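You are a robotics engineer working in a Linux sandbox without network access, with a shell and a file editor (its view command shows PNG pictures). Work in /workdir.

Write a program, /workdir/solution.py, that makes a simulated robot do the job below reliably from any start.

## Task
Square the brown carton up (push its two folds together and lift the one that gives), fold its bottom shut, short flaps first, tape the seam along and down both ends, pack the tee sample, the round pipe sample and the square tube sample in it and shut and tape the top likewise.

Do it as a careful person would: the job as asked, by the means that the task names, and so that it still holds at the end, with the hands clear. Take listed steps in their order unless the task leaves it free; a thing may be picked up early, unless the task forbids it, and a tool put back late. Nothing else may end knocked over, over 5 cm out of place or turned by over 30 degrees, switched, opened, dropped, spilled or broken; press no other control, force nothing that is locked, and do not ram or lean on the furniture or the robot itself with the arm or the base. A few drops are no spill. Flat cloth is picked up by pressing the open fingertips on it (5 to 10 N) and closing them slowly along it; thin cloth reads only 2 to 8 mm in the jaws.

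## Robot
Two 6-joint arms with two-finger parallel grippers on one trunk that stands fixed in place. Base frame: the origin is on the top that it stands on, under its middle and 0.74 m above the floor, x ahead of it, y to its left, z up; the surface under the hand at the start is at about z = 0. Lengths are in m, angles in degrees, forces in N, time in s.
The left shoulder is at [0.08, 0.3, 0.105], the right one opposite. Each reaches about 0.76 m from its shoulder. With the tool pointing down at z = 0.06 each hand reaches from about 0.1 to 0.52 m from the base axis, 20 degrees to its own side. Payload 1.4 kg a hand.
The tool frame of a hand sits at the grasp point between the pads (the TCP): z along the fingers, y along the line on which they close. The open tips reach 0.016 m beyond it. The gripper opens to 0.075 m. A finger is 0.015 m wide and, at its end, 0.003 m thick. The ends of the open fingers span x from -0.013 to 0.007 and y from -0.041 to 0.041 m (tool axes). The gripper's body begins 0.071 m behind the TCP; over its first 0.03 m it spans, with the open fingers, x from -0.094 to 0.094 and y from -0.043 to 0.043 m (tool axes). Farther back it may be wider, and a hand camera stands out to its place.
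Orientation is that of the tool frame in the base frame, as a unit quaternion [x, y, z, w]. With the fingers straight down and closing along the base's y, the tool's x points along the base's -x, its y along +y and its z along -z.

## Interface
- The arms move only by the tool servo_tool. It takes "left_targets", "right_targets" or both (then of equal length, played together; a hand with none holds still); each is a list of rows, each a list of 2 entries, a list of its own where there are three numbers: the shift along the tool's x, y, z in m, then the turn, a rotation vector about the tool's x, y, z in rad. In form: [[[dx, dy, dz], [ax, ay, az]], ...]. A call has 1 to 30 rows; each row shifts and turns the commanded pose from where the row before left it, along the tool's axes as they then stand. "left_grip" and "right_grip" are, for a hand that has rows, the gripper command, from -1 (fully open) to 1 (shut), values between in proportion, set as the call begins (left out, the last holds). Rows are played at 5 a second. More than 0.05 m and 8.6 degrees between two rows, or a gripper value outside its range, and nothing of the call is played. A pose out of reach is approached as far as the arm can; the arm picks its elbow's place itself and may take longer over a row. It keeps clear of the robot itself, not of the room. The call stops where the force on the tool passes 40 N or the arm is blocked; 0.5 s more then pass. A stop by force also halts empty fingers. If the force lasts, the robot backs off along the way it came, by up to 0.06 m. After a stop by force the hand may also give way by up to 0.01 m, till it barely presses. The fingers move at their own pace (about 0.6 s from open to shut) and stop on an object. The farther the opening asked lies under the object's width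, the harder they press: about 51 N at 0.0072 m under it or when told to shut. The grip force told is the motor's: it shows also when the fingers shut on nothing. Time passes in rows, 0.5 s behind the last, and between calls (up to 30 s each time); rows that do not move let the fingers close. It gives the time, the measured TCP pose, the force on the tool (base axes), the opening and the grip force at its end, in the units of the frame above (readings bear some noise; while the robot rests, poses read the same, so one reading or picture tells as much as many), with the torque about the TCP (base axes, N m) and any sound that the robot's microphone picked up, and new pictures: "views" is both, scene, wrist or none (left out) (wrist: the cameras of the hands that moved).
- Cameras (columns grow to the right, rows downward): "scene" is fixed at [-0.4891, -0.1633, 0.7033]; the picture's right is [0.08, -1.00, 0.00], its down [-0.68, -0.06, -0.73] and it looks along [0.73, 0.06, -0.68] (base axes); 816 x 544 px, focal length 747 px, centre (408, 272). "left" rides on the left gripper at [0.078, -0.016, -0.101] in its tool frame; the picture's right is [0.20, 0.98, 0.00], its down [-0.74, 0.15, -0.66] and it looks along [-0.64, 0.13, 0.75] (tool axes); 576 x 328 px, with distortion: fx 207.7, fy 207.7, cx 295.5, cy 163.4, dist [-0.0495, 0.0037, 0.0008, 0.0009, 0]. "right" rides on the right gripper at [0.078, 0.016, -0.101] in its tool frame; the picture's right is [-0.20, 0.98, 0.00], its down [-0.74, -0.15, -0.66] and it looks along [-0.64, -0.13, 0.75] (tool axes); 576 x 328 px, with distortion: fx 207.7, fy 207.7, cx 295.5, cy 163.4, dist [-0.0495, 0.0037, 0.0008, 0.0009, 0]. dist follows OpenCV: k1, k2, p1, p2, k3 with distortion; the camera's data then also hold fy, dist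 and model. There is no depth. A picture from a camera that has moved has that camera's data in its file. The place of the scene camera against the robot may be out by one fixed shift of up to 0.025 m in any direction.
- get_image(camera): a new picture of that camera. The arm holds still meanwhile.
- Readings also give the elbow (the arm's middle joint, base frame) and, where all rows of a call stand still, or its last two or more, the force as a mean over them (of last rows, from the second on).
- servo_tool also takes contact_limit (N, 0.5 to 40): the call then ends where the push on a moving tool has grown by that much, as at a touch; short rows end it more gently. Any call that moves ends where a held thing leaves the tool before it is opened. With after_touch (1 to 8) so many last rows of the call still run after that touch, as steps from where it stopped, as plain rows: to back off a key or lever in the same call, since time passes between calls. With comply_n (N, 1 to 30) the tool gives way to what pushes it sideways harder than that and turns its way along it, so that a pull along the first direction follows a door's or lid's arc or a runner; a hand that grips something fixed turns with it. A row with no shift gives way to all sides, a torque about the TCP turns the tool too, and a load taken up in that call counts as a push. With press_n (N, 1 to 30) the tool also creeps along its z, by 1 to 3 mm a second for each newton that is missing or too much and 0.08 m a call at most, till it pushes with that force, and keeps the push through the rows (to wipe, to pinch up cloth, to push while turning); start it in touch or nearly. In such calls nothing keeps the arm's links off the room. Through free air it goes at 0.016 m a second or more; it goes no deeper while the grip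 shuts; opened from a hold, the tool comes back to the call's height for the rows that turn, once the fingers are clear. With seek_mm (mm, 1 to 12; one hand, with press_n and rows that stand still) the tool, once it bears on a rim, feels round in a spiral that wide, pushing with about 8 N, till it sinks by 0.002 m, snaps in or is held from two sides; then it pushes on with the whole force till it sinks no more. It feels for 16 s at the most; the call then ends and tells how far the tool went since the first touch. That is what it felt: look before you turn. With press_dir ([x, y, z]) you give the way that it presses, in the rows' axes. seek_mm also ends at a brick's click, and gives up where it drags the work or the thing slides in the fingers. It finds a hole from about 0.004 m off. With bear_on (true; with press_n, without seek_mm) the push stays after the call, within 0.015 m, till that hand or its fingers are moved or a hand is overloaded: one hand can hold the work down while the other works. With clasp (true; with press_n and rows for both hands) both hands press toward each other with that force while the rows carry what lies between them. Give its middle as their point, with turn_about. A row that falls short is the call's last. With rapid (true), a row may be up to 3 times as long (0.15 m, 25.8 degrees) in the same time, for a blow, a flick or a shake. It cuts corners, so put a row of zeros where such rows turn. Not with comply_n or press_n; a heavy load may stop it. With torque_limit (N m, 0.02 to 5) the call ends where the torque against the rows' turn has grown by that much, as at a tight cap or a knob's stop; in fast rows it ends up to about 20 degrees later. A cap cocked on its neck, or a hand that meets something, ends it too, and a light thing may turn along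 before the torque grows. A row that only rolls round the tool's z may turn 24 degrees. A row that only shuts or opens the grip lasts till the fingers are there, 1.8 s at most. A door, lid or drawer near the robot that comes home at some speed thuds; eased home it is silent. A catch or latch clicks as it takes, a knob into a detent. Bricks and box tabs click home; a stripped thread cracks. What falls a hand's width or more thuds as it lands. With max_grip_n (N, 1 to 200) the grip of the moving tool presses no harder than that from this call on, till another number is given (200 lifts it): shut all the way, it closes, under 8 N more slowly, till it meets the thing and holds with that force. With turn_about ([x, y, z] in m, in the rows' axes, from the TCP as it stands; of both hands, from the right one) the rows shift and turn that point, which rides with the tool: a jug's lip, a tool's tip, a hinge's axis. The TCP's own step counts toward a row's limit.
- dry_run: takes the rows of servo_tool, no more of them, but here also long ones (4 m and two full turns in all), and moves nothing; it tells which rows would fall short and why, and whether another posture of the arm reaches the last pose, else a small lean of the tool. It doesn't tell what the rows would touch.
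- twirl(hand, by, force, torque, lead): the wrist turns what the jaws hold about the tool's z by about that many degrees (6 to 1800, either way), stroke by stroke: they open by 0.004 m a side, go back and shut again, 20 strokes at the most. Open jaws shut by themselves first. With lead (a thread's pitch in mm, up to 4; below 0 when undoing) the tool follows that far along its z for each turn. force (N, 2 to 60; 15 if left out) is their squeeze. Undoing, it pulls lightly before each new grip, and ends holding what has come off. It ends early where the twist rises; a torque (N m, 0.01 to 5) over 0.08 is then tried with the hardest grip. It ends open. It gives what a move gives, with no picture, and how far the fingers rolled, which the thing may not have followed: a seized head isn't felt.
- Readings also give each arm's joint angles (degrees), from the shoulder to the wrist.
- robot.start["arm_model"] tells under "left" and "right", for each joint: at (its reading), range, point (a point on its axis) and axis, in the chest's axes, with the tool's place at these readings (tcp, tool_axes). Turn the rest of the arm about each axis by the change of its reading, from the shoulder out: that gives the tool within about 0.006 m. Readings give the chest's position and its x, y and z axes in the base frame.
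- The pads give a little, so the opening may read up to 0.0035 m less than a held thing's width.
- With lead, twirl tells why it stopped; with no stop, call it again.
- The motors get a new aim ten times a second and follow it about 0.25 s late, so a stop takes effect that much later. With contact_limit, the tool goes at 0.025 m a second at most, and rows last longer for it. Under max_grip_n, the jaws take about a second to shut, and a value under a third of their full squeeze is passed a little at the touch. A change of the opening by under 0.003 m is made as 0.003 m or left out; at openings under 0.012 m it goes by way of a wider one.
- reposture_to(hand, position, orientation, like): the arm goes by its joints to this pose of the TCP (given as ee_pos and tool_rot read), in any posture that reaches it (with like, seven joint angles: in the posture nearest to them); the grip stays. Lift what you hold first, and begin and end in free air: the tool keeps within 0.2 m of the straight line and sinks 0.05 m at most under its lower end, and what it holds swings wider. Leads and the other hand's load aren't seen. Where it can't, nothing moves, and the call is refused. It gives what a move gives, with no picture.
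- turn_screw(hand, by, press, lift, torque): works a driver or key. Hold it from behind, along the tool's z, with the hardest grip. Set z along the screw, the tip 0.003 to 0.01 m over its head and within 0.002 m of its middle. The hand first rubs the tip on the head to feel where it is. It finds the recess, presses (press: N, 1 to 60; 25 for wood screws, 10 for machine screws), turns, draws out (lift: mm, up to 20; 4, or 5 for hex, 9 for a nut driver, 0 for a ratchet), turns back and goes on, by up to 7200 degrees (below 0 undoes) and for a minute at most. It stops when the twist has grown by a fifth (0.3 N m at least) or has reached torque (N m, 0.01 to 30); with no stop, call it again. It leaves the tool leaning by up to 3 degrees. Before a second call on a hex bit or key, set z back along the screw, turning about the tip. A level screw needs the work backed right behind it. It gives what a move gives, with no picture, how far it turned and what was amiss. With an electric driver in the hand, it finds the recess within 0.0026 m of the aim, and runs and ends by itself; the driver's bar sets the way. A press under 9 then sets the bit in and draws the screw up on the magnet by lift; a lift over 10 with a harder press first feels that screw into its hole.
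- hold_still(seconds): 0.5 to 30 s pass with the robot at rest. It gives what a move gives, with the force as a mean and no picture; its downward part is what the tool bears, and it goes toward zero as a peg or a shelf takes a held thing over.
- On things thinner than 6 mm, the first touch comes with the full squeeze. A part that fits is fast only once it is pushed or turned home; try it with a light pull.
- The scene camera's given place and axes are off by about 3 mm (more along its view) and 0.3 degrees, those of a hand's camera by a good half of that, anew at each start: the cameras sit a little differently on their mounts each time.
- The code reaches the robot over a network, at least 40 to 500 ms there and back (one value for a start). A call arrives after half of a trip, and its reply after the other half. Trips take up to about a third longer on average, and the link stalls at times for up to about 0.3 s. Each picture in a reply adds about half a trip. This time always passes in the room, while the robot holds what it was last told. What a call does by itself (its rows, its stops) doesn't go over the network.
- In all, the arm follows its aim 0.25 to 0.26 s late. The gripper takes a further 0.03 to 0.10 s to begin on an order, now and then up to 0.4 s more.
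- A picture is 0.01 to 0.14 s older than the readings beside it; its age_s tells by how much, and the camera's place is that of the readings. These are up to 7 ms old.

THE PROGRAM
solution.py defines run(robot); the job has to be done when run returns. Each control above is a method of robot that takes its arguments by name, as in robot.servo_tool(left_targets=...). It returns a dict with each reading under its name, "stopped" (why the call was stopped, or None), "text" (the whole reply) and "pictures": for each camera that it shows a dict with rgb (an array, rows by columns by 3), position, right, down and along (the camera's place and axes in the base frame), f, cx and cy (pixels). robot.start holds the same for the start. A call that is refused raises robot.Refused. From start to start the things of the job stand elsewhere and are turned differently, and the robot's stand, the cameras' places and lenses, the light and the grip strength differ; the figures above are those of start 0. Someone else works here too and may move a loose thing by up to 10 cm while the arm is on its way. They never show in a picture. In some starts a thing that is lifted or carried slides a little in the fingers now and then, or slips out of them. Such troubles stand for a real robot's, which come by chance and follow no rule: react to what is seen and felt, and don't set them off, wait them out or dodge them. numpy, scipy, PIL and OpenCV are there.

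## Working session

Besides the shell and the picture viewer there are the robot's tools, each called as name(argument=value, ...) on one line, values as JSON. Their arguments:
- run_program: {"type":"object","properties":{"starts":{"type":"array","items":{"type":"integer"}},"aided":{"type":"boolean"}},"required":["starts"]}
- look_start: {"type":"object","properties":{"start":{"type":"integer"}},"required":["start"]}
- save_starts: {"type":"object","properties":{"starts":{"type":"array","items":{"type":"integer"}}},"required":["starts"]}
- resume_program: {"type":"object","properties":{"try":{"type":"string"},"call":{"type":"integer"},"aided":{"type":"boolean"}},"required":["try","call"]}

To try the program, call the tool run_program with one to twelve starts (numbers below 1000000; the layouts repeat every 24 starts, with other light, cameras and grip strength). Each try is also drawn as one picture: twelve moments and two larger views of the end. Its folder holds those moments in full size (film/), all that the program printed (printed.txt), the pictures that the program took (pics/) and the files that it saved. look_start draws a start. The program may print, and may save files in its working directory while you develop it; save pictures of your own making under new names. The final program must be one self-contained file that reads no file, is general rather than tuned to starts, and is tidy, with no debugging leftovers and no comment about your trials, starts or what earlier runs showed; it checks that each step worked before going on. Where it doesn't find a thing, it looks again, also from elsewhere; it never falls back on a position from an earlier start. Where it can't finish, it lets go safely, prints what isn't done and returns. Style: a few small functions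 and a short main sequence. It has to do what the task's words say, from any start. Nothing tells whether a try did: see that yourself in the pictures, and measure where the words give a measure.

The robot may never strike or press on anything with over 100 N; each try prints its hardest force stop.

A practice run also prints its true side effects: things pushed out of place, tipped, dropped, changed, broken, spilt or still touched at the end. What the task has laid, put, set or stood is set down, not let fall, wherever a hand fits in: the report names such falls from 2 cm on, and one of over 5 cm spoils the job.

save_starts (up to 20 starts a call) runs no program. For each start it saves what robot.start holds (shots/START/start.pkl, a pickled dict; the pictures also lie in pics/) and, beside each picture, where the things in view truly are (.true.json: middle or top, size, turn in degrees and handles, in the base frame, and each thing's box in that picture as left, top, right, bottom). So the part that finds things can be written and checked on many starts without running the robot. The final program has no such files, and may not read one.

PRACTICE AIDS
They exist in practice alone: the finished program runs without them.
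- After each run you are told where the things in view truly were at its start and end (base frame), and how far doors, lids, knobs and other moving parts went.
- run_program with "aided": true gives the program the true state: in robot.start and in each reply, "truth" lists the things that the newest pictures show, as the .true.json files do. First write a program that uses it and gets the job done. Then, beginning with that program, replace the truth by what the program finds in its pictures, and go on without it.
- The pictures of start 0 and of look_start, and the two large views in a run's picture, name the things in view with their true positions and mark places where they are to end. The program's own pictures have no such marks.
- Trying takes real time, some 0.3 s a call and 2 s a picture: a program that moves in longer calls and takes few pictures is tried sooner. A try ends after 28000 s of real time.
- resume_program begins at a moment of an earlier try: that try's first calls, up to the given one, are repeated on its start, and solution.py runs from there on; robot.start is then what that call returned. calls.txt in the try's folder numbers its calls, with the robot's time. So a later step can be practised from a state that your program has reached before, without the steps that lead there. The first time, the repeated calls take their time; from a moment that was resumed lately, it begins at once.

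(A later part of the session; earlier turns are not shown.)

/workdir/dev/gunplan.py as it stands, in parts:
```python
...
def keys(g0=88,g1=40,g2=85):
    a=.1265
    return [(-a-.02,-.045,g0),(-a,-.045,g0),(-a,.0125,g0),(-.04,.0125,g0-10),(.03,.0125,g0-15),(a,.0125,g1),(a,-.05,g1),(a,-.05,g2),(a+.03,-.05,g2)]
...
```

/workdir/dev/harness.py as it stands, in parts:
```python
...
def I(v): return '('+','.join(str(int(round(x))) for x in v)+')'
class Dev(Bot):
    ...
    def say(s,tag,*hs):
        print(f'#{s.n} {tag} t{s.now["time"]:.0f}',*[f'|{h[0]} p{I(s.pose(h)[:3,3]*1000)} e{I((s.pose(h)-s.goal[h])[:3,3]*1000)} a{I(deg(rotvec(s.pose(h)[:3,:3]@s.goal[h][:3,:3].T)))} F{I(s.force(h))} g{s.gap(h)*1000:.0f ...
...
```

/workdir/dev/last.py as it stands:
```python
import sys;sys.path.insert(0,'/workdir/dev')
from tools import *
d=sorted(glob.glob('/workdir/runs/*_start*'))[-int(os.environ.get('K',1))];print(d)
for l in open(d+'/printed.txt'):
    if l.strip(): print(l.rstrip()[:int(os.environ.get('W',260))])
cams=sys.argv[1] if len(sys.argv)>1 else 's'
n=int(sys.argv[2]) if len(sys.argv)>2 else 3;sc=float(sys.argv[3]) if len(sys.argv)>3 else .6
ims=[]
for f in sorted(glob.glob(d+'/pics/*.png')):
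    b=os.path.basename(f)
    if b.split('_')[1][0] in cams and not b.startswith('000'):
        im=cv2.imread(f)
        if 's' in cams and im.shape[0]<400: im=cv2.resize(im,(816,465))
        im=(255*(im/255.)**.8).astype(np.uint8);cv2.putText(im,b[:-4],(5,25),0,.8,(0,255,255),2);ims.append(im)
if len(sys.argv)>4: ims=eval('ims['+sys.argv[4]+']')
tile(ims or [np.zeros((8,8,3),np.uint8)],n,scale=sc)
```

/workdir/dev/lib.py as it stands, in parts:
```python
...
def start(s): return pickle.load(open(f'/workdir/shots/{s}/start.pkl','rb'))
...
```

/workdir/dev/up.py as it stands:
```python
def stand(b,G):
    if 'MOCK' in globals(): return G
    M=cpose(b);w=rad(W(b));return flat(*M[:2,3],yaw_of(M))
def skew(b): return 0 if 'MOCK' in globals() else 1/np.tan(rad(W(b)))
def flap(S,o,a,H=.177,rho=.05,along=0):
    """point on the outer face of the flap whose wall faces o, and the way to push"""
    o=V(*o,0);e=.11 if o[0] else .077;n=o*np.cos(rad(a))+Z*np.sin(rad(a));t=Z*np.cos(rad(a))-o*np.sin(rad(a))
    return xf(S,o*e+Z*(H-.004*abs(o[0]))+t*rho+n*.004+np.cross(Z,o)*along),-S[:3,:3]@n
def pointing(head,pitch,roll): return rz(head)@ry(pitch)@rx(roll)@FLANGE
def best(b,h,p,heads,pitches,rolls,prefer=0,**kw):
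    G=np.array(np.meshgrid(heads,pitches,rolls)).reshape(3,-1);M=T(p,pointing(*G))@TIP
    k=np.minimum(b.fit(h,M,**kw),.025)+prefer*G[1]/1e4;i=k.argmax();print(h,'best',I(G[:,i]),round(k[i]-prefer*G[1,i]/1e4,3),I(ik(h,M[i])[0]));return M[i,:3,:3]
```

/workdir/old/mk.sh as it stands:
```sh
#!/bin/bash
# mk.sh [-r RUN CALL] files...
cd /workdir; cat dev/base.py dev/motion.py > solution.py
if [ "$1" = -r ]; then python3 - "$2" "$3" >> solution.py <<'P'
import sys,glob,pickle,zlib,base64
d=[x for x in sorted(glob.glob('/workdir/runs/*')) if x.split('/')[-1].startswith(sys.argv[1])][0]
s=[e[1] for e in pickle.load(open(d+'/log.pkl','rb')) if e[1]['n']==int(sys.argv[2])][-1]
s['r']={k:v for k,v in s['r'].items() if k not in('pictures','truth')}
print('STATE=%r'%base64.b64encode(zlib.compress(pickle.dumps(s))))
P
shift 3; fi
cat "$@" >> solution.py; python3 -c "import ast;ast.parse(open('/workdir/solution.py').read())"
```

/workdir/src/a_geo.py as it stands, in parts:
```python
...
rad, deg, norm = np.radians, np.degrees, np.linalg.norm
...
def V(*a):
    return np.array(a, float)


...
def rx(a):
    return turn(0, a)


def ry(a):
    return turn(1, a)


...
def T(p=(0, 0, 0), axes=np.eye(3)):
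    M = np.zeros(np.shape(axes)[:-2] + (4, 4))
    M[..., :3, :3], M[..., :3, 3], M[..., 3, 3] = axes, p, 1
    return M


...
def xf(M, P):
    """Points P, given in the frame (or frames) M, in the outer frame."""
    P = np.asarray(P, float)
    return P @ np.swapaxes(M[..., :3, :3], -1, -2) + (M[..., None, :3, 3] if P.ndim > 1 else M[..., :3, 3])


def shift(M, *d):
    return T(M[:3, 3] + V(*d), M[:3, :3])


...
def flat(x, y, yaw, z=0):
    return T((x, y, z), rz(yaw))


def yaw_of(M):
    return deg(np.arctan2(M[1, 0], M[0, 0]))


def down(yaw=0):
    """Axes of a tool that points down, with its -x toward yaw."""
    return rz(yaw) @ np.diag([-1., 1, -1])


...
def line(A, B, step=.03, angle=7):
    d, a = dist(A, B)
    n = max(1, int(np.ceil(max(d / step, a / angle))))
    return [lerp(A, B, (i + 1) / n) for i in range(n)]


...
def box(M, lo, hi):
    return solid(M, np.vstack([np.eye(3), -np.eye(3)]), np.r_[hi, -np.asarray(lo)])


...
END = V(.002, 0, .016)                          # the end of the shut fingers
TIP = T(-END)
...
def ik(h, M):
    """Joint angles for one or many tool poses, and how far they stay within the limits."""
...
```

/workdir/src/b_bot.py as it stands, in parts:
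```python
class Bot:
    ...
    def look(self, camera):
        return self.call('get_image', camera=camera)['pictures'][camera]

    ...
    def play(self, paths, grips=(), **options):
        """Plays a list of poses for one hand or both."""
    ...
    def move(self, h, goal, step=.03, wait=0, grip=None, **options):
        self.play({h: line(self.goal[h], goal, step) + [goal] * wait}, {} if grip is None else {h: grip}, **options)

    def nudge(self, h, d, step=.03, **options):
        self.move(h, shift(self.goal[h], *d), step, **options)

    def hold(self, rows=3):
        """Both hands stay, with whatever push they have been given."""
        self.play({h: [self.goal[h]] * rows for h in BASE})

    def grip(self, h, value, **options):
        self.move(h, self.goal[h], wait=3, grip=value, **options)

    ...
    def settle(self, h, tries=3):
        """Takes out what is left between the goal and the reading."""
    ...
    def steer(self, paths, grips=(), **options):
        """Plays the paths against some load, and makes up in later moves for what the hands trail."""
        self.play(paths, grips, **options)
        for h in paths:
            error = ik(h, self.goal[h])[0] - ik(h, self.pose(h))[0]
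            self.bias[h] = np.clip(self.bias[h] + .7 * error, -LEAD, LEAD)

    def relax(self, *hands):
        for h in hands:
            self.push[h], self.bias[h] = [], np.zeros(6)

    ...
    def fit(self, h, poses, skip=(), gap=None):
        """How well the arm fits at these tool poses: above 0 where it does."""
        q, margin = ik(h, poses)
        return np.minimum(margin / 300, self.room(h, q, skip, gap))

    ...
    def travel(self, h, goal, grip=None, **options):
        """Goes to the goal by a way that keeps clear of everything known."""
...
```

View /workdir/runs/048_start12/film.png

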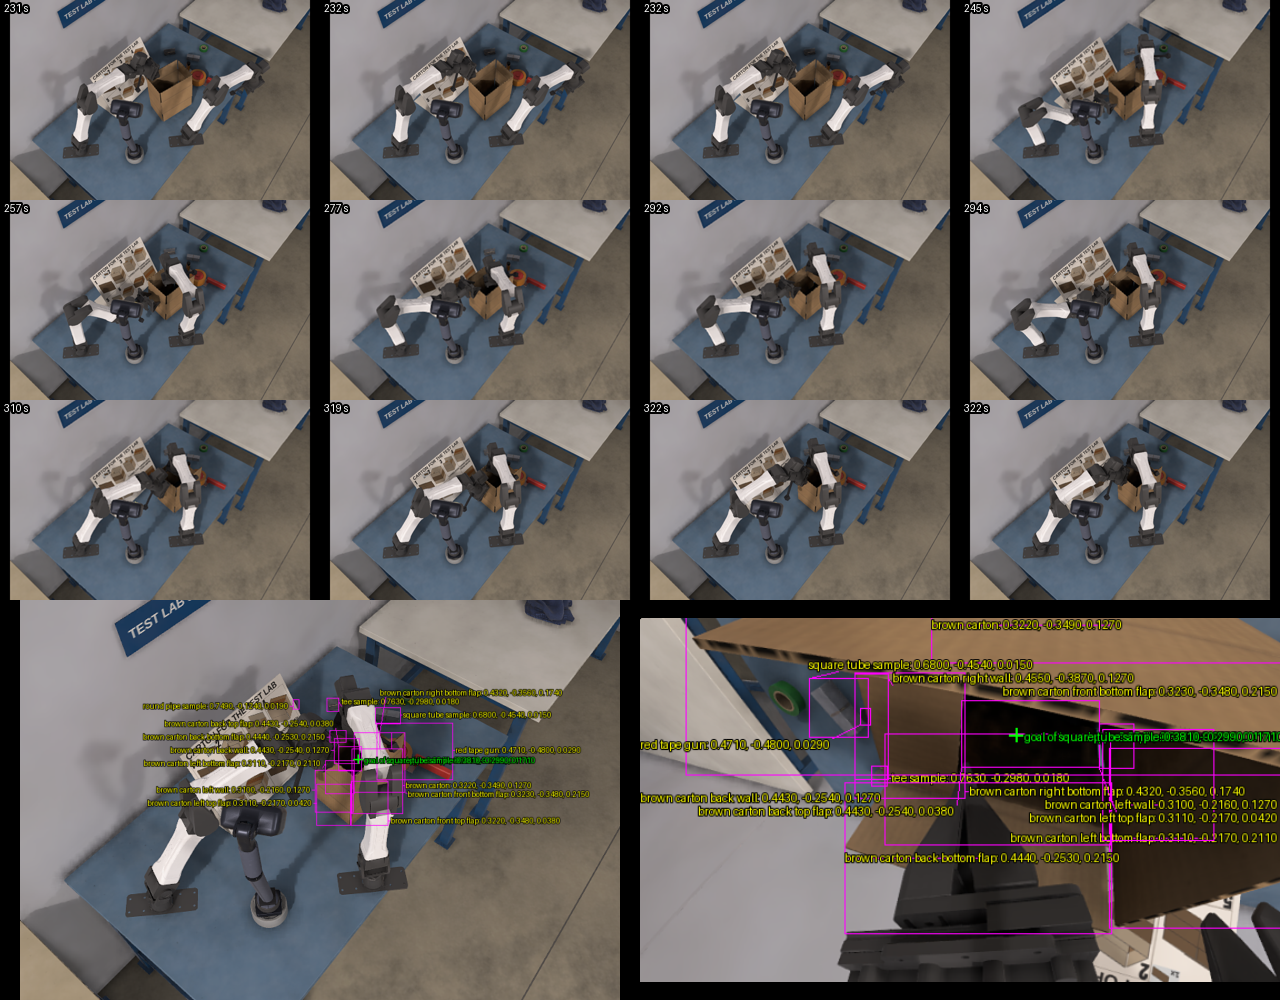

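```bash
cd /workdir
cat mk.sh; cat dev/mock.py; cat dev/gun.py; cat dev/lib.py
```

```text
#!/bin/bash
# mk.sh [-r RUN CALL] files...
cd /workdir; cat src/[a-y]_*.py dev/harness.py > solution.py
if [ "$1" = -r ]; then python3 - "$2" "$3" >> solution.py <<'P'
import sys,glob,pickle,zlib,base64
d=[x for x in sorted(glob.glob('/workdir/runs/*')) if x.split('/')[-1].startswith(sys.argv[1])][0]
s=[e[1] for e in pickle.load(open(d+'/log.pkl','rb')) if e[1]['n']==int(sys.argv[2])][-1]
s['r']={k:v for k,v in s['r'].items() if k not in('pictures','truth')}
print('STATE=%r'%base64.b64encode(zlib.compress(pickle.dumps(s))))
P
shift 3; fi
cat "$@" >> solution.py; python3 -c "import ast;ast.parse(open('/workdir/solution.py').read())"
# kinematic stand-in: catches crashes, reach and self-collision before a real run
import sys,io,contextlib,os;sys.path.insert(0,'/workdir/dev');os.chdir('/tmp')
G={'__name__':'sol','MOCK':1};exec(open('/workdir/solution.py').read(),G);globals().update({k:v for k,v in G.items() if k!='__name__'})
import base64,zlib,json
class Mock:
    class Refused(Exception): pass
    def __init__(s,k):
        s.start=pickle.load(open(f'/workdir/shots/{k%24}/start.pkl','rb'));s.pics=s.start['pictures'];D={}
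        for c in ('scene','left','right'):
            for t in json.load(open(f'/workdir/shots/{k%24}/pics/000_{c}.true.json'))['things']: D[t['name']]=t
        s.start['truth']=list(D.values());s.cmd={h:T(s.start[h+'_ee_pos'],Rotation.from_quat(s.start[h+'_tool_rot']).as_matrix()) for h in BASE}
        if 'STATE' in G:
            st=pickle.loads(zlib.decompress(base64.b64decode(G['STATE'])));s.cmd=st.get('cmd') or st['sent'];s.start=dict(st['r'],truth=list(st['truth'].values()),pictures=s.pics)
        s.r=dict(s.start,text='',stopped=None)
    def servo_tool(s,views=None,**a):
        s.r=r=dict(s.r)
        for h in BASE:
            for d,w in a.get(h+'_targets',[]): s.cmd[h]=s.cmd[h]@T(d,rot(w))
            M=s.cmd[h];r[h+'_ee_pos']=[*M[:2,3],max(M[2,3],-.016*M[2,2])];r[h+'_tool_rot']=Rotation.from_matrix(M[:3,:3]).as_quat()
            if h+'_grip' in a: r[h+'_finger_gap']=.0375*(1-a[h+'_grip'])
        r['time']+=.5+.2*max(len(a.get(h+'_targets',[])) for h in BASE);return r
    def get_image(s,camera): return {'pictures':s.pics,'truth':s.start['truth']}
o=io.StringIO()
with contextlib.redirect_stdout(o): G['run'](Mock(int(sys.argv[1])))
for l in o.getvalue().split('\n'):
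    if l.strip() and (not l.startswith('#') or len(sys.argv)>2): print(l[:200])
P0=V(0,0,.016)
NAT=T((.141,-.050,.029),rz(-5))
GB=np.array([[0,0,0,.028],[-.05,.025,0,.03],[-.108,.051,0,.058],[-.18,.013,0,.02],[-.22,.013,0,.02],[-.26,.013,0,.02],[-.285,.013,0,.02]])
GRASP=T((-.205,.014,-.006),down(180));GI=inv(GRASP)
WEIGHT=(V(0,0,4.5),xf(GI,(-.12,.03,0)))
def gun_at(x,z,g): return T((x,0,z),ry(-g)@np.array([[-1,0,0],[0,0,1],[0,1,0.]]))
def gun_truth(b): t=b.truth['red tape gun'];return I(V(*t['centre'])*1000),t['yaw'],t['tilt']
def take_gun(b):
    M=thing(b,'red tape gun')@NAT@GRASP;b.mem['gunhome']=M
    b.travel(R,shift(M,0,0,.08),'over gun',grip=-.6);b.settle(R);b.move(R,M,'at gun',ds=.015);b.settle(R);b.grip(R,1,'grip')
    b.world.pop('gun');b.mem['loadright']=np.c_[xf(GI,GB[:,:3]),GB[:,3]];b.push[R]=[WEIGHT]
    b.move(R,shift(M,0,0,.08),'lift',ds=.015);print(gun_truth(b))
import sys,json,os,glob,pickle,time
for f in sorted(glob.glob('/workdir/src/[a-y]_*.py')): exec(open(f).read())
np.set_printoptions(precision=4,suppress=True,linewidth=200)
def I(v): return '('+','.join(str(int(round(x))) for x in v)+')'
def start(s): return pickle.load(open(f'/workdir/shots/{s}/start.pkl','rb'))
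def things(s,c): return {t['name']:t for t in json.load(open(f'/workdir/shots/{s}/pics/000_{c}.true.json'))['things']}
def truth(s): return {**things(s,'scene'),**things(s,'left'),**things(s,'right')}
def loadpic(path):
    p={k:(np.array(v) if isinstance(v,list) else v) for k,v in json.load(open(path[:-4]+'.json')).items()}
    p['rgb']=cv2.imread(path)[:,:,::-1].copy();return p
def tile(ims,n,path='/workdir/viz/a.png',scale=1):
    h=max(i.shape[0] for i in ims);w=max(i.shape[1] for i in ims)
    ims=[cv2.copyMakeBorder(i,0,h-i.shape[0],0,w-i.shape[1],0) for i in ims]
    while len(ims)%n: ims.append(ims[0]*0)
    o=np.vstack([np.hstack(ims[i:i+n]) for i in range(0,len(ims),n)])
    if scale!=1:o=cv2.resize(o,None,fx=scale,fy=scale,interpolation=cv2.INTER_AREA if scale<1 else cv2.INTER_CUBIC)
    cv2.imwrite(path,o)
LAY=[s for s in range(24) if s!=21]
def campose(p): return T(p['position'],Rotation.from_matrix(np.stack([p['right'],p['down'],p['along']],1)).as_matrix())
def proj(pic,K,P):
    P=xf(inv(K),P);x=P[...,0]/P[...,2];y=P[...,1]/P[...,2]
    if 'dist' in pic:
        k1,k2,p1,p2,k3=pic['dist'];r=x*x+y*y;f=1+k1*r+k2*r*r+k3*r**3
        x,y=x*f+2*p1*x*y+p2*(r+2*x*x),y*f+p1*(r+2*y*y)+2*p2*x*y
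    return np.stack([pic['f']*x+pic['cx'],pic.get('fy',pic['f'])*y+pic['cy']],-1)
```

```bash
cd /workdir && cat >> dev/up.py <<'E'
SAG={L:V(0,0,.009),R:V(0,0,.002)}
def standing(b,S,H,ups):
    b.solids={k:v for k,v in b.solids.items() if not k.startswith('c')};b.solids['carton']=box(S,(-.114,-.08,0),(.114,.08,H+.004))
    for o in ups:
        lo,hi=V(-.114,-.08,H),V(.114,.08,H+.076);k=0 if o[0] else 1
        if o[k]>0: lo[k]=hi[k]-.008
        else: hi[k]=lo[k]+.008
        b.solids[f'c{o}']=box(S,lo,hi)
def cs(b): return [k for k in b.solids if k.startswith('c')]
def choose(b,h,PN,heads,pitches,rolls,**kw):
    G=np.array(np.meshgrid(heads,pitches,rolls)).reshape(3,-1);A=pointing(*G)
    f=np.min([b.fit(h,T(p,A)@TIP,**kw) for p,n in PN],0);c=np.min([A[:,:,2]@n for p,n in PN],0)
    i=(np.minimum(f,.02)+.02*c).argmax();print(h,'choose',I(G[:,i]),round(f[i],3),int(deg(np.arccos(c[i]))),I(ik(h,T(PN[0][0],A[i])@TIP)[0]));return A[i]
E
cat > dev/p23.py <<'E'
def job(b):
    b.look('scene');S=stand(b,flat(.336,-.243,-52));y=yaw_of(S);b.relax(L,R);u,v=S[:3,0],S[:3,1];H=.177
    def at(h,a,d=0,rho=.056):
        p,n=flap(S,(-1,0),a,rho=rho);return T(p-n*d+SAG[h],pointing(y,np.interp(a,(0,60,110,150),(0,35,46,54)),0))@TIP
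    wall=lambda d,z:T(xf(S,(-.114-d,0,z))+SAG[L],pointing(y,0,0))@TIP
    b.play({L:line(b.goal[L],wall(-.018,.28))+line(wall(-.018,.28),wall(.025,.28))+line(wall(.025,.28),at(L,0,.02))},{L:.4})
    standing(b,S,H,[(0,1),(0,-1),(-1,0)])
    stop=lambda d,z=0:T(xf(S,(.114+.005+d,0,H-.016+z))+SAG[R],down(y)@ry(6))@TIP
    print(I(ik(R,stop(0))[0]),ik(R,stop(0))[1],ik(R,stop(.02,.03))[1])
    b.nudge(R,(0,0,.015));b.travel(R,stop(.025));b.grip(R,-.6);b.settle(R);b.settle(L)
    b.play({R:line(b.goal[R],stop(0),.01),L:line(b.goal[L],at(L,0),.01)});b.say('pre',L,R)
    A=(0,15,30,45,60,78,95,112,129,146)
    for a0,a1 in zip(A,A[1:]):
        F=flap(S,(-1,0),min(a1,110))[1]*6.5*min(1,.2+a1/60);b.push={L:[(F,END)],R:[(-(F@u)*u*(a1<90),END)]}
        b.steer({L:[at(L,a) for a in np.linspace(a0,a1,5)[1:]],R:[b.goal[R]]});b.say(str(a1),L,R)
    b.hold(28);b.hold(12);b.say('held',L);b.look('scene')
    b.relax(L,R);b.play({L:line(b.goal[L],at(L,90,.015),.008)+line(at(L,90,.015),at(L,60,.04)),R:line(b.goal[R],stop(.025))},views='scene');b.say('rel')
    # long flaps
    S=stand(b,S);y=yaw_of(S);standing(b,S,H,[(0,1),(0,-1)]);O={L:(0,1),R:(0,-1)}
    fl=lambda h,a:flap(S,O[h],a,rho=.053,along=.03*O[h][1])
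    ax={L:pointing(y-30,30,0),R:choose(b,R,[fl(R,a) for a in(0,45,90)],range(-30,70,10),range(35,85,5),range(-120,121,20),skip=cs(b)+['arm'],gap=0)}
    def lf(h,a,d=0): p,n=fl(h,a);return T(p-n*d+SAG[h],ax[h])@TIP
    b.travel(L,lf(L,0,.025),grip=1);b.travel(R,lf(R,0,.03),grip=1);b.settle(L);b.settle(R)
    b.play({h:line(b.goal[h],lf(h,0),.01) for h in O},views='scene');b.say('pre',L,R)
    A=(0,15,30,45,60,75,90)
    for a0,a1 in zip(A,A[1:]):
        b.push={h:[(fl(h,a1)[1]*10*min(1,.1+a1/50),END)] for h in O}
        b.steer({h:[lf(h,a) for a in np.linspace(a0,a1,4)[1:]] for h in O});b.say(str(a1),L,R)
    b.hold(28);b.hold(12);b.say('held',L,R);b.look('scene')
    b.relax(L,R);b.play({h:[lf(h,a) for a in range(85,25,-5)]+line(lf(h,30),lf(h,30,.025)) for h in O},views='scene');b.say('rel')
E
./mk.sh -r 048 150 dev/up.py dev/p23.py && python3 dev/mock.py 12
```

```text
(-13,35,48,102,-4,39) -13.96971185854946 -33.167014259676804
TROUBLE the right hand cannot reach there ['job:509']
END call 153
```

```bash
cd /workdir && python3 - <<'E'
import sys;sys.path.insert(0,'dev')
from lib import *
S=flat(.336,-.243,-52)
for be in(-50,-40,-30,-20,20,30,40):
  for z in(.161,.19):
    M=T(xf(S,(.119,0,z)),down(-52)@rx(be)@ry(6))@TIP;q,m=ik(R,M);print(be,z,I(q),round(m),M[:3,2])
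E
```

```text
-50 0.161 (-31,9,100,57,-49,25) 31 [ 0.536   0.5514 -0.6393]
-50 0.19 (-31,8,93,63,-49,25) 25 [ 0.536   0.5514 -0.6393]
-40 0.161 (-28,11,92,65,-39,26) 23 [ 0.4394  0.4759 -0.7618]
-40 0.19 (-28,12,85,72,-39,26) 16 [ 0.4394  0.4759 -0.7618]
-30 0.161 (-24,15,83,73,-29,29) 15 [ 0.3275  0.3885 -0.8613]
-30 0.19 (-24,16,75,80,-29,29) 8 [ 0.3275  0.3885 -0.8613]
-20 0.161 (-20,20,73,81,-20,32) 7 [ 0.2037  0.2918 -0.9345]
-20 0.19 (-20,22,64,89,-20,32) -1 [ 0.2037  0.2918 -0.9345]
20 0.161 (-7,57,14,128,9,48) -40 [-0.3324 -0.127  -0.9345]
20 0.19 (-7,54,14,131,9,48) -43 [-0.3324 -0.127  -0.9345]
30 0.161 (-4,60,14,133,15,53) -45 [-0.4562 -0.2238 -0.8613]
30 0.19 (-4,57,14,136,15,53) -48 [-0.4562 -0.2238 -0.8613]
40 0.161 (-2,63,14,139,19,58) -51 [-0.5681 -0.3112 -0.7618]
40 0.19 (-2,61,14,141,19,58) -59 [-0.5681 -0.3112 -0.7618]
```

```bash
cd /workdir && python3 - <<'E'
s=open('dev/p23.py').read()
s=s.replace("""    stop=lambda d,z=0:T(xf(S,(.114+.005+d,0,H-.016+z))+SAG[R],down(y)@ry(6))@TIP
    print(I(ik(R,stop(0))[0]),ik(R,stop(0))[1],ik(R,stop(.02,.03))[1])
""","""    As=choose(b,R,[(xf(S,(.134,0,H-.016)),-u)],range(0,100,10),range(20,85,5),range(-120,121,20),gap=0)
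    stop=lambda d,z=0:T(xf(S,(.114+.003+d,0,H-.016+z))+SAG[R],As)@TIP
""").replace("b.grip(R,-.6);","").replace("{L:.4}","{L:0}")
open('dev/p23.py','w').write(s)
E
./mk.sh -r 048 150 dev/up.py dev/p23.py && python3 dev/mock.py 12
```

```text
right choose (60,20,80) 0.015 69 (-35,29,82,81,-69,-24)
right choose (40,45,-60) 0.036 45 (-8,-45,114,77,-32,-98)
TROUBLE the right hand cannot reach there ['job:522']
END call 175
```

```bash
cd /workdir && sed -n 522p solution.py && python3 - <<'E'
s=open('dev/p23.py').read()
s=s.replace("[fl(R,a) for a in(0,45,90)]","[(fl(R,a)[0]-d*fl(R,a)[1],fl(R,a)[1]) for a,d in((0,.03),(0,0),(30,.03),(45,0),(90,0))]")
open('dev/p23.py','w').write(s)
E
./mk.sh -r 048 150 dev/up.py dev/p23.py && python3 dev/mock.py 12
```

```text
    b.travel(L,lf(L,0,.025),grip=1);b.travel(R,lf(R,0,.03),grip=1);b.settle(L);b.settle(R)
right choose (60,20,80) 0.015 69 (-35,29,82,81,-69,-24)
right choose (30,45,-60) 0.03 45 (-10,-51,115,79,-27,-91)
TROUBLE no free way for the right hand ['job:522', 'travel:396']
END call 175
```

```bash
cd /workdir && python3 - <<'E'
s=open('dev/up.py').read()
s=s.replace("f=np.min([b.fit(h,T(p,A)@TIP,**kw) for p,n in PN],0);c=np.min([A[:,:,2]@n for p,n in PN],0)","f=np.min([b.fit(h,T(p,A)@TIP,*k,**kw) for p,n,*k in PN],0);c=np.min([A[:,:,2]@n for p,n,*k in PN],0)")
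open('dev/up.py','w').write(s)
s=open('dev/p23.py').read()
i=s.index("    fl=lambda h,a");j=s.index("    def lf(")
s=s[:i]+"""    fl=lambda h,a:flap(S,O[h],a,rho=.053,along=-.01*O[h][1])
    PN=lambda h:[(fl(h,a)[0]-d*fl(h,a)[1],fl(h,a)[1],k+['arm']) for a,d,k in((0,.03,[]),(45,0,cs(b)),(90,.018,cs(b)[1:]))]
    ax={L:choose(b,L,PN(L),y-np.arange(10,70,10),range(15,60,5),range(-100,101,20),gap=0),R:choose(b,R,PN(R),range(-30,70,10),range(35,85,5),range(-120,121,20),gap=0)}
"""+s[j:]
s=s.replace("b.travel(L,lf(L,0,.025),grip=1);","b.grip(L,1);b.travel(L,lf(L,0,.03));")
open('dev/p23.py','w').write(s)
E
./mk.sh -r 048 150 dev/up.py dev/p23.py && python3 dev/mock.py 12
```

```text
right choose (60,20,80) 0.015 69 (-35,29,82,81,-69,-24)
left choose (-82,30,-80) 0.013 64 (-39,48,34,46,36,-55)
right choose (30,45,0) 0.017 45 (-31,-32,105,81,-38,-52)
END call 194
```

resume_program(try="048_start12", call=150, aided=true)

```text
start 12: the program ran to its end; ended at 288 s after 4 calls; force stops 0; side effects: none; picture: runs/049_start12/film.png
truly, at the start (base frame, m): tee sample middle [0.763, -0.298, 0.018], turned 95.0 degrees; brown carton inside top [0.145, -0.155, 0.079], turned -72.0 degrees; round pipe sample middle [0.749, -0.124, 0.019], turned 77.0 degrees; square tube sample middle [0.68, -0.454, 0.015], turned -110.0 degrees; brown carton back top flap middle [0.318, -0.257, 0.011], turned to 0.0 degrees (shut 90.0, open 0.0); brown carton back wall middle [0.233, -0.284, 0.011], turned to 178.0 degrees (shut 90.0, open 0.0); red tape gun middle [0.471, -0.48, 0.029], turned 50.0 degrees; leaflet middle [0.466, 0.017, 0.133], turned -43.0 degrees; brown carton front top flap middle [0.273, -0.114, 0.002], turned to 0.0 degrees (shut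 90.0, open 0.0); brown carton back bottom flap middle [0.149, -0.311, 0.011], turned to 0.0 degrees (shut 90.0, open 0.0); brown carton left top flap middle [0.258, -0.082, 0.008], turned to 0.0 degrees (shut 90.0, open 0.0); brown carton left wall middle [0.177, -0.108, 0.008], turned to 2.0 degrees (shut 90.0, open 0.0); brown carton front bottom flap middle [0.103, -0.168, 0.002], turned to 0.0 degrees (shut 90.0, open 0.0); brown carton left bottom flap middle [0.096, -0.133, 0.008], turned to 0.0 degrees (shut 90.0, open 0.0)
truly, at the end (base frame, m): brown carton middle [0.27, -0.29, 0.127], turned -52.0 degrees; tee sample middle [0.763, -0.298, 0.018], turned 95.0 degrees; brown carton inside top [0.331, -0.242, 0.171], turned -52.0 degrees; round pipe sample middle [0.749, -0.124, 0.019], turned 77.0 degrees; square tube sample middle [0.68, -0.454, 0.015], turned -110.0 degrees; brown carton left bottom flap middle [0.264, -0.157, 0.211], turned to 0.8 degrees (shut 90.0, open 0.0); brown carton left wall middle [0.264, -0.157, 0.127], turned to 87.4 degrees (shut 90.0, open 0.0); brown carton right bottom flap middle [0.379, -0.302, 0.174], turned to 88.6 degrees (shut 90.0, open 0.0); brown carton back bottom flap middle [0.396, -0.2, 0.215], turned to -0.8 degrees (shut 90.0, open 0.0); brown carton front bottom flap middle [0.271, -0.289, 0.215], turned to 1.4 degrees (shut 90.0, open 0.0); brown carton left top flap middle [0.264, -0.158, 0.042], turned to 1.2 degrees (shut 90.0, open 0.0); brown carton back wall middle [0.395, -0.2, 0.127], turned to 92.6 degrees (shut 90.0, open 0.0); brown carton right wall middle [0.402, -0.333, 0.127], turned to 87.4 degrees (shut 90.0, open 0.0); brown carton back top flap middle [0.395, -0.2, 0.038], turned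 to 0.1 degrees (shut 90.0, open 0.0); brown carton front top flap middle [0.271, -0.289, 0.038], turned to 1.1 degrees (shut 90.0, open 0.0); brown carton right top flap middle [0.402, -0.333, 0.042], turned to 0.0 degrees (shut 90.0, open 0.0)
truly, parts that move: brown carton back top flap turns from 90 (shut) to 0 (open) degrees: 0 at the start, 0 to 1.8 on the way, 0.1 at the end; brown carton back wall turns from 90 (shut) to 0 (open) degrees: 178 at the start, 90.9 to 178 on the way, 92.6 at the end; brown carton front top flap turns from 90 (shut) to 0 (open) degrees: 0 at the start, -0.1 to 1.3 on the way, 1.1 at the end; brown carton back bottom flap turns from 90 (shut) to 0 (open) degrees: 0 at the start, -0.8 to 0 on the way, -0.8 at the end; brown carton left top flap turns from 90 (shut) to 0 (open) degrees: 0 at the start, 0 to 1.3 on the way, 1.2 at the end; brown carton left wall turns from 90 (shut) to 0 (open) degrees: 2 at the start, 2 to 89.1 on the way, 87.4 at the end; brown carton front bottom flap turns from 90 (shut) to 0 (open) degrees: 0 at the start, 0 to 1.7 on the way, 1.4 at the end; brown carton left bottom flap turns from 90 (shut) to 0 (open) degrees: 0 at the start, 0 to 0.8 on the way, 0.8 at the end
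```

```bash
cd /workdir && W=200 python3 dev/last.py s 3 .6
```

```text
/workdir/runs/049_start12
right choose (60,20,80) 0.015 69 (-35,29,82,81,-69,-24)
   >>#154 ['right hand out of reach, approached as far as the arm can: row 6 (row 6: joint 4 at its end (1 is at the shoulder); short by 0.019 m and 3.0 degrees)']
TROUBLE stopped: None ['job:509', 'travel:399', 'play:430']
END call 154
```

```bash
cd /workdir && cat runs/049_start12/calls.txt | tail -4 | cut -c1-300; python3 - <<'E'
import sys;sys.path.insert(0,'dev')
from lib import *
log=pickle.load(open('runs/049_start12/log.pkl','rb'))
for _,s in log[-7:]:
    print(s['n'],I(s['r']['right_joint angles']),'goal',I(ik(R,s['goal'][R])[0]),'sent',I(ik(R,s['sent'][R])[0]),I(s['sent'][R][:3,3]*1000),I(V(*s['r']['right_ee_pos'])*1000))
print([j['range'] for j in start(12)['arm_model']['right']['joints']] if 'joints' in start(12)['arm_model']['right'] else start(12)['arm_model']['right'].keys())
E
```

```text
151 282.3 s get_image
152 284.2 s servo_tool
153 285.0 s servo_tool
154 287.5 s servo_tool
151 (16,-8,0,98,72,97,-80) goal (6,2,82,76,4,-50) sent (5,3,81,77,3,-49) (383,-313,221) (360,-282,206)
152 (16,-8,0,98,73,97,-80) goal (6,2,82,76,4,-50) sent (5,3,81,77,3,-49) (383,-313,221) (358,-282,206)
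152 (16,-8,0,98,73,97,-80) goal (6,3,77,80,4,-50) sent (5,4,76,81,3,-49) (382,-313,236) (358,-282,206)
153 (17,-8,0,93,75,97,-79) goal (6,3,77,80,4,-50) sent (5,4,76,81,3,-49) (382,-313,236) (358,-277,225)
153 (17,-8,0,93,75,97,-79) goal (-35,31,79,84,-69,-25) sent (-36,31,80,85,-70,-24) (414,-368,167) (358,-277,225)
154 (0,12,0,49,87,80,-79) goal (-35,31,79,84,-69,-25) sent (-36,31,80,85,-70,-24) (414,-368,167) (444,-312,322)
154 (0,12,0,49,87,80,-79) goal (-35,31,79,84,-69,-25) sent (-36,31,80,85,-70,-24) (414,-368,167) (444,-312,322)
dict_keys(['at', 'range', 'point', 'axis', 'slides', 'tcp', 'tool_axes'])
```

```bash
cd /workdir && python3 - <<'E'
s=open('mk.sh').read()
s=s.replace("s=[e[1] for e in pickle.load(open(d+'/log.pkl','rb')) if e[1]['n']==int(sys.argv[2])][-1]","S=[e[1] for e in pickle.load(open(d+'/log.pkl','rb')) if e[1]['n']==int(sys.argv[2])];s=S[-1];s.update({k:S[0][k] for k in('sent','goal','side','push','bias')})")
open('mk.sh','w').write(s)
E
./mk.sh -r 048 150 dev/up.py dev/p23.py && python3 dev/mock.py 12
```

```text
right choose (60,20,80) 0.015 69 (-35,29,82,81,-69,-24)
left choose (-82,30,-80) 0.013 64 (-39,48,34,46,36,-55)
right choose (30,45,0) 0.017 45 (-31,-32,105,81,-38,-52)
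END call 194
```

resume_program(try="048_start12", call=150, aided=true)

```text
start 12: the program ran to its end; ended at 361 s after 44 calls; force stops 0; side effects: none; picture: runs/050_start12/film.png
truly, at the start (base frame, m): tee sample middle [0.763, -0.298, 0.018], turned 95.0 degrees; brown carton inside top [0.145, -0.155, 0.079], turned -72.0 degrees; round pipe sample middle [0.749, -0.124, 0.019], turned 77.0 degrees; square tube sample middle [0.68, -0.454, 0.015], turned -110.0 degrees; brown carton back top flap middle [0.318, -0.257, 0.011], turned to 0.0 degrees (shut 90.0, open 0.0); brown carton back wall middle [0.233, -0.284, 0.011], turned to 178.0 degrees (shut 90.0, open 0.0); red tape gun middle [0.471, -0.48, 0.029], turned 50.0 degrees; leaflet middle [0.466, 0.017, 0.133], turned -43.0 degrees; brown carton front top flap middle [0.273, -0.114, 0.002], turned to 0.0 degrees (shut 90.0, open 0.0); brown carton back bottom flap middle [0.149, -0.311, 0.011], turned to 0.0 degrees (shut 90.0, open 0.0); brown carton left top flap middle [0.258, -0.082, 0.008], turned to 0.0 degrees (shut 90.0, open 0.0); brown carton left wall middle [0.177, -0.108, 0.008], turned to 2.0 degrees (shut 90.0, open 0.0); brown carton front bottom flap middle [0.103, -0.168, 0.002], turned to 0.0 degrees (shut 90.0, open 0.0); brown carton left bottom flap middle [0.096, -0.133, 0.008], turned to 0.0 degrees (shut 90.0, open 0.0)
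truly, at the end (base frame, m): brown carton middle [0.32, -0.232, 0.127], turned -38.0 degrees; tee sample middle [0.763, -0.298, 0.018], turned 95.0 degrees; brown carton inside top [0.367, -0.171, 0.171], turned -38.0 degrees; round pipe sample middle [0.749, -0.124, 0.019], turned 77.0 degrees; square tube sample middle [0.68, -0.454, 0.015], turned -110.0 degrees; brown carton back bottom flap middle [0.404, -0.135, 0.205], turned to 42.7 degrees (shut 90.0, open 0.0); brown carton front bottom flap middle [0.321, -0.231, 0.215], turned to 1.4 degrees (shut 90.0, open 0.0); brown carton left bottom flap middle [0.311, -0.129, 0.175], turned to 86.8 degrees (shut 90.0, open 0.0); brown carton right bottom flap middle [0.429, -0.217, 0.174], turned to 88.7 degrees (shut 90.0, open 0.0); brown carton back wall middle [0.42, -0.115, 0.127], turned to 92.6 degrees (shut 90.0, open 0.0); brown carton left wall middle [0.282, -0.104, 0.127], turned to 87.4 degrees (shut 90.0, open 0.0); brown carton front top flap middle [0.32, -0.232, 0.038], turned to -0.1 degrees (shut 90.0, open 0.0); brown carton back top flap middle [0.419, -0.116, 0.038], turned to 2.0 degrees (shut 90.0, open 0.0); brown carton left top flap middle [0.282, -0.105, 0.042], turned to 1.1 degrees (shut 90.0, open 0.0); brown carton right top flap middle [0.458, -0.242, 0.042], turned to 0.0 degrees (shut 90.0, open 0.0); leaflet middle [0.475, 0.018, 0.133], turned -45.0 degrees
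truly, parts that move: brown carton back top flap turns from 90 (shut) to 0 (open) degrees: 0 at the start, 0 to 17.3 on the way, 2 at the end; brown carton back wall turns from 90 (shut) to 0 (open) degrees: 178 at the start, 91.4 to 178 on the way, 92.6 at the end; brown carton front top flap turns from 90 (shut) to 0 (open) degrees: 0 at the start, -1.9 to 1.1 on the way, -0.1 at the end; brown carton back bottom flap turns from 90 (shut) to 0 (open) degrees: 0 at the start, -0.8 to 63.2 on the way, 42.7 at the end; brown carton left top flap turns from 90 (shut) to 0 (open) degrees: 0 at the start, 0 to 1.2 on the way, 1.1 at the end; brown carton left wall turns from 90 (shut) to 0 (open) degrees: 2 at the start, 2 to 88.6 on the way, 87.4 at the end; brown carton front bottom flap turns from 90 (shut) to 0 (open) degrees: 0 at the start, 0 to 12.3 on the way, 1.4 at the end; brown carton left bottom flap turns from 90 (shut) to 0 (open) degrees: 0 at the start, 0 to 134.7 on the way, 86.8 at the end
```

```bash
cd /workdir && W=200 python3 dev/last.py s 3 .6
```

```text
/workdir/runs/050_start12
right choose (60,20,80) 0.015 69 (-35,29,82,81,-69,-24)
#161 pre t298 |l p(256,-137,240) e(0,3,0) a(0,0,0) F(-3,7,-2) g38 |r p(404,-351,161) e(2,-2,-8) a(1,1,0) F(4,-9,2) g0 W87.4 B1/89/1/-1 T1/0/?/0 C(332,-243,127)(-52,0,-90)
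#162 15 t300 |l p(262,-151,247) e(-3,1,5) a(-1,-1,0) F(-6,8,-2) g38 |r p(406,-351,159) e(4,-2,-10) a(0,1,0) F(6,-10,1) g0 W87.4 B11/89/1/-1 T1/0/?/0 C(332,-245,129)(-51,2,-90)
#163 30 t301 |l p(273,-163,237) e(-2,0,-2) a(0,0,0) F(-6,10,-3) g38 |r p(405,-351,162) e(3,-2,-7) a(0,0,0) F(6,-8,-2) g0 W87.4 B32/89/1/-1 T1/0/?/0 C(333,-245,127)(-51,0,-90)
#164 45 t303 |l p(281,-174,226) e(-2,1,-8) a(1,1,0) F(-6,11,-2) g37 |r p(401,-348,164) e(-1,1,-4) a(0,0,0) F(5,-6,-4) g0 W87.5 B57/89/1/-1 T1/0/1/0 C(330,-241,126)(-51,0,-90)
#165 60 t304 |l p(287,-181,214) e(-3,2,-10) a(2,1,0) F(-6,9,-2) g37 |r p(401,-348,167) e(-1,1,-2) a(1,0,0) F(2,-3,-4) g0 W87.4 B75/89/0/-1 T1/0/1/0 C(330,-240,126)(-51,0,-90)
#166 78 t305 |l p(296,-183,202) e(1,7,-7) a(2,1,0) F(-4,10,-2) g38 |r p(401,-348,170) e(-1,1,1) a(1,0,0) F(2,-2,-4) g0 W87.4 B91/89/0/-1 T1/0/1/1 C(330,-239,126)(-52,0,-90)
#167 95 t307 |l p(299,-189,188) e(2,3,-5) a(1,0,0) F(-3,10,-3) g38 |r p(401,-348,170) e(-1,1,2) a(0,0,0) F(-1,1,-4) g0 W87.4 B104/89/0/-1 T1/0/1/1 C(330,-240,126)(-52,0,-90)
#168 112 t308 |l p(293,-186,173) e(-2,4,-4) a(2,1,0) F(-5,10,-5) g38 |r p(402,-348,174) e(0,1,5) a(0,0,0) F(2,-8,-2) g0 W87.4 B115/89/0/-1 T1/0/1/1 C(323,-225,126)(-50,0,-90)
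#169 129 t310 |l p(289,-180,161) e(-3,5,-2) a(1,1,0) F(-3,8,-1) g37 |r p(402,-348,174) e(0,1,5) a(0,0,0) F(2,-6,0) g0 W87.4 B121/89/0/-1 T1/0/1/1 C(317,-214,126)(-48,0,-90)
#170 146 t311 |l p(285,-177,149) e(0,0,-3) a(0,0,0) F(1,-2,5) g38 |r p(402,-348,173) e(0,1,4) a(0,0,0) F(2,-2,0) g0 W87.4 B131/89/0/-1 T1/0/1/1 C(317,-214,126)(-48,0,-90)
#172 held t320 |l p(282,-173,145) e(-2,4,-7) a(1,1,0) F(-2,4,1) g38 W87.4 B135/89/0/-1 T1/0/1/1 C(316,-213,126)(-48,0,-90)
#174 rel t323 W87.4 B83/89/0/-1 T1/0/?/1 C(316,-213,127)(-48,0,-90)
left choose (-88,35,20) 0.015 58 (-45,36,45,54,34,48)
right choose (30,45,0) 0.017 46 (-24,-37,107,80,-35,-44)
#184 pre t341 |l p(382,-158,237) e(0,-4,-13) a(1,1,0) F(12,-10,7) g0 |r p(255,-280,244) e(1,0,-1) a(0,1,0) F(-2,-4,4) g0 W87.4 B83/88/0/-0 T1/?/1/1 C(317,-213,126)(-48,0,-90)
#185 15 t342 |l p(374,-163,237) e(3,1,-12) a(1,1,0) F(14,-6,9) g0 |r p(260,-272,237) e(-4,-2,-7) a(0,3,0) F(-3,-7,6) g0 W88.2 B83/88/8/7 T1/0/1/1 C(318,-213,127)(-47,0,-90)
#186 30 t343 |l p(369,-167,236) e(8,6,-9) a(2,1,1) F(15,-4,9) g0 |r p(261,-267,229) e(-13,-5,-11) a(-1,4,-1) F(-6,-10,6) g0 W88.6 B83/88/12/14 T1/0/0/2 C(319,-212,126)(-47,0,-90)
#187 45 t344 |l p(360,-174,228) e(7,6,-9) a(2,0,1) F(16,-1,10) g0 |r p(261,-260,211) e(-22,-6,-21) a(-2,7,-1) F(-8,-11,7) g0 W88.2 B84/88/10/39 T1/0/-0/6 C(324,-207,126)(-47,0,-90)
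#188 60 t346 |l p(365,-169,225) e(19,18,-1) a(3,-2,4) F(14,2,12) g0 |r p(269,-256,205) e(-21,-9,-16) a(-2,6,-1) F(-8,-13,8) g0 W88.1 B84/88/10/42 T1/0/-0/13 C(331,-201,126)(-47,0,-91)
#189 75 t347 |l p(368,-166,220) e(26,25,6) a(2,-3,6) F(14,7,14) g0 |r p(275,-253,197) e(-19,-9,-13) a(-2,6,-2) F(-10,-13,11) g0 W87.9 B85/88/10/49 T1/0/-2/17 C(336,-195,125)(-47,0,-91)
! arms #190 -0.003
#190 90 t348 |l p(315,-191,196) e(-24,1,-5) a(2,2,-2) F(5,-2,18) g0 |r p(306,-238,199) e(9,4,3) a(1,-2,0) F(0,-5,7) g0 W87.4 B88/90/6/63 T1/0/-0/0 C(364,-170,129)(-38,-2,-90)
! arms #191 -0.003
! arms #192 -0.003
#192 held t357 |l p(318,-192,197) e(-22,1,-4) a(2,3,-2) F(0,3,14) g0 |r p(305,-236,197) e(8,5,2) a(1,-2,1) F(0,-2,3) g0 W87.4 B88/90/5/60 T1/0/-0/1 C(366,-171,128)(-38,-1,-90)
#194 rel t361 W87.4 B87/89/1/43 T1/0/-0/2 C(370,-173,127)(-38,0,-90)
END call 194
```

View /workdir/viz/a.png

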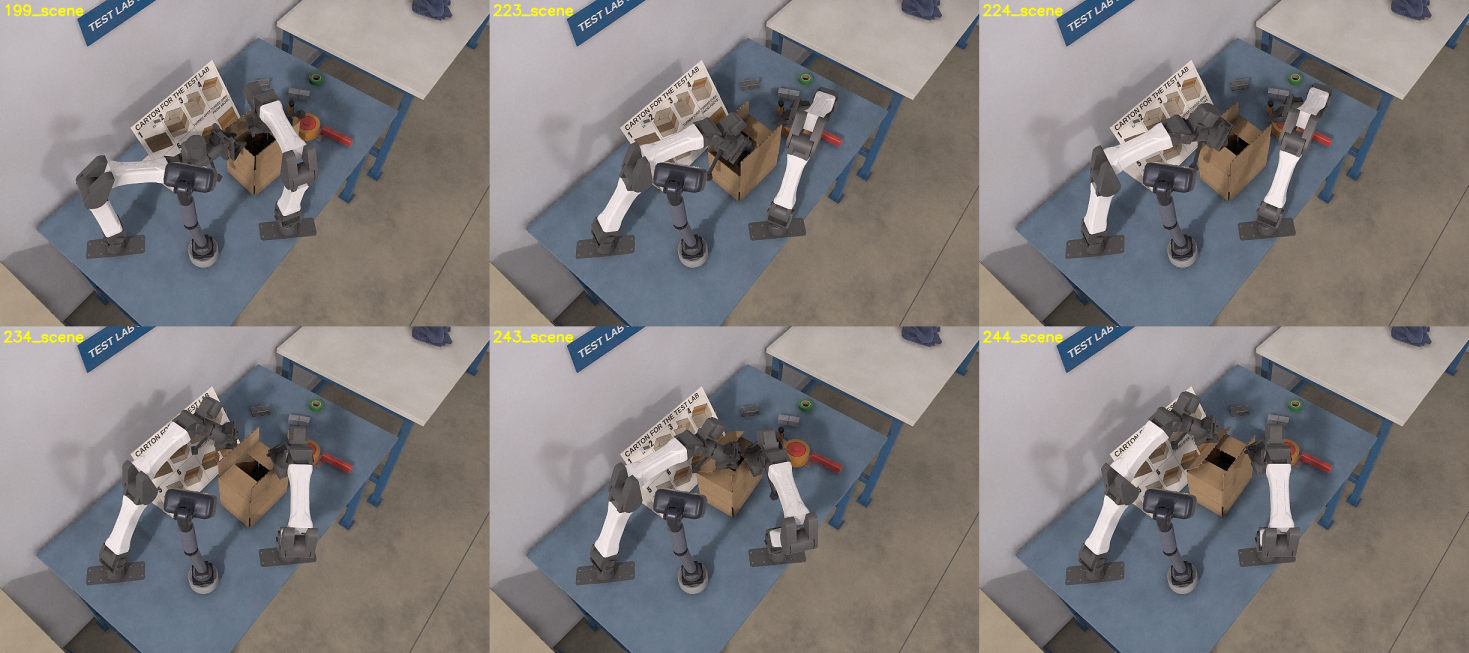

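```bash
cd /workdir
cat > dev/p24.py <<'E'
def job(b):
    H=.177
    def see(G):
        b.look('scene');S=stand(b,G);standing(b,S,H,[(0,1),(0,-1)]);return S,yaw_of(S)
    S,y=see(flat(.316,-.213,-48))
    print('max pitch',max(p for p in range(40,90) if ik(L,T(xf(S,(-.08,0,.13)),pointing(y,p,0))@TIP)[1]>4))
    for h,o in((L,(-1,0)),(R,(1,0))):
        def at(a,d=0):
            p,n=flap(S,o,a,rho=np.interp(a,(90,150),(.045,.062)));return T(p-n*d+SAG[h],pointing(y,np.interp(a,(80,140),(46,62)),0) if h==L else pointing(-5,72,-100))@TIP
        b.travel(h,at(85,.02),grip=.5 if h==L else 1);b.settle(h);b.move(h,at(85),.01)
        A=(85,100,115,130,142,152)
        for a0,a1 in zip(A,A[1:]):
            b.push[h]=[(V(0,0,-8)+S[:3,:3]@V(*o,0)*(a1>120)*1.5,END)]
            b.steer({h:[at(a) for a in np.linspace(a0,a1,4)[1:]]});b.say(str(a1),h)
        b.hold(28);b.hold(12);b.say('held',h)
        b.relax(h);b.play({h:[at(a) for a in range(145,84,-6)]+line(at(85),at(85,.035))});b.say('rel')
        if h==L: b.move(L,T(xf(S,(-.16,0,.24)),pointing(y,20,0))@TIP)
        S,y=see(S)
    O={L:(0,1),R:(0,-1)};v=S[:3,1];gap=.04
    fl=lambda h,a:flap(S,O[h],a,rho=.053,along=.08 if h==L else -.035)
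    PN=[(fl(R,a)[0]-d*fl(R,a)[1],fl(R,a)[1],k) for a,d,k in((0,.03,[]),(45,0,cs(b)),(90,.018,cs(b)[1:]))]
    ax={L:pointing(y,20,0),R:choose(b,R,PN,range(-30,100,10),range(35,85,5),range(-120,121,20),gap=0)}
    def lf(h,a,d=0): p,n=fl(h,a);return T(p-n*d+SAG[h]+(h==L)*(Z*.005-v*gap/2),ax[h])@TIP
    b.travel(R,lf(R,0,.03))
    b.move(L,shift(lf(L,0,.014),*S[:3,0]*-.05),grip=1-gap/.0375);b.settle(L);b.settle(R);b.move(L,lf(L,0,.014),.015)
    b.play({h:line(b.goal[h],lf(h,0),.01) for h in O},views='scene');b.say('pre',L,R)
    A=((0,0),(12,12),(24,26),(35,45),(35,62),(35,78),(35,91),(50,91),(65,91),(78,91),(90,91))
    for a0,a1 in zip(A,A[1:]):
        a0,a1=dict(zip(O,a0)),dict(zip(O,a1))
        F={h:fl(h,a1[h])[1]*10*min(1,.1+a1[h]/50) for h in O};F[R]=F[R]-v*((F[R]+F[L])@v)*.7
        b.push={h:[(F[h],END+(h==L)*V(0,gap/2,0))] for h in O}
        b.steer({h:[lf(h,a) for a in np.linspace(a0[h],a1[h],4)[1:]] for h in O});b.say(str(a1[L])+'/'+str(a1[R]),L,R)
    b.hold(28);b.say('held',L,R);b.look('scene')
    b.relax(R);b.push[L]=[(V(0,0,-19),END)];b.play({R:line(b.goal[R],lf(R,90,.04),.01),L:[b.goal[L]]});b.say('one',L)
    b.steer({L:[b.goal[L]]*2},views='both');b.say('one',L)
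E
./mk.sh -r 050 174 dev/up.py dev/p24.py && python3 dev/mock.py 12
```

```text
max pitch 68
right choose (30,45,0) 0.017 46 (-8,-46,110,78,-26,-29)
END call 228
```

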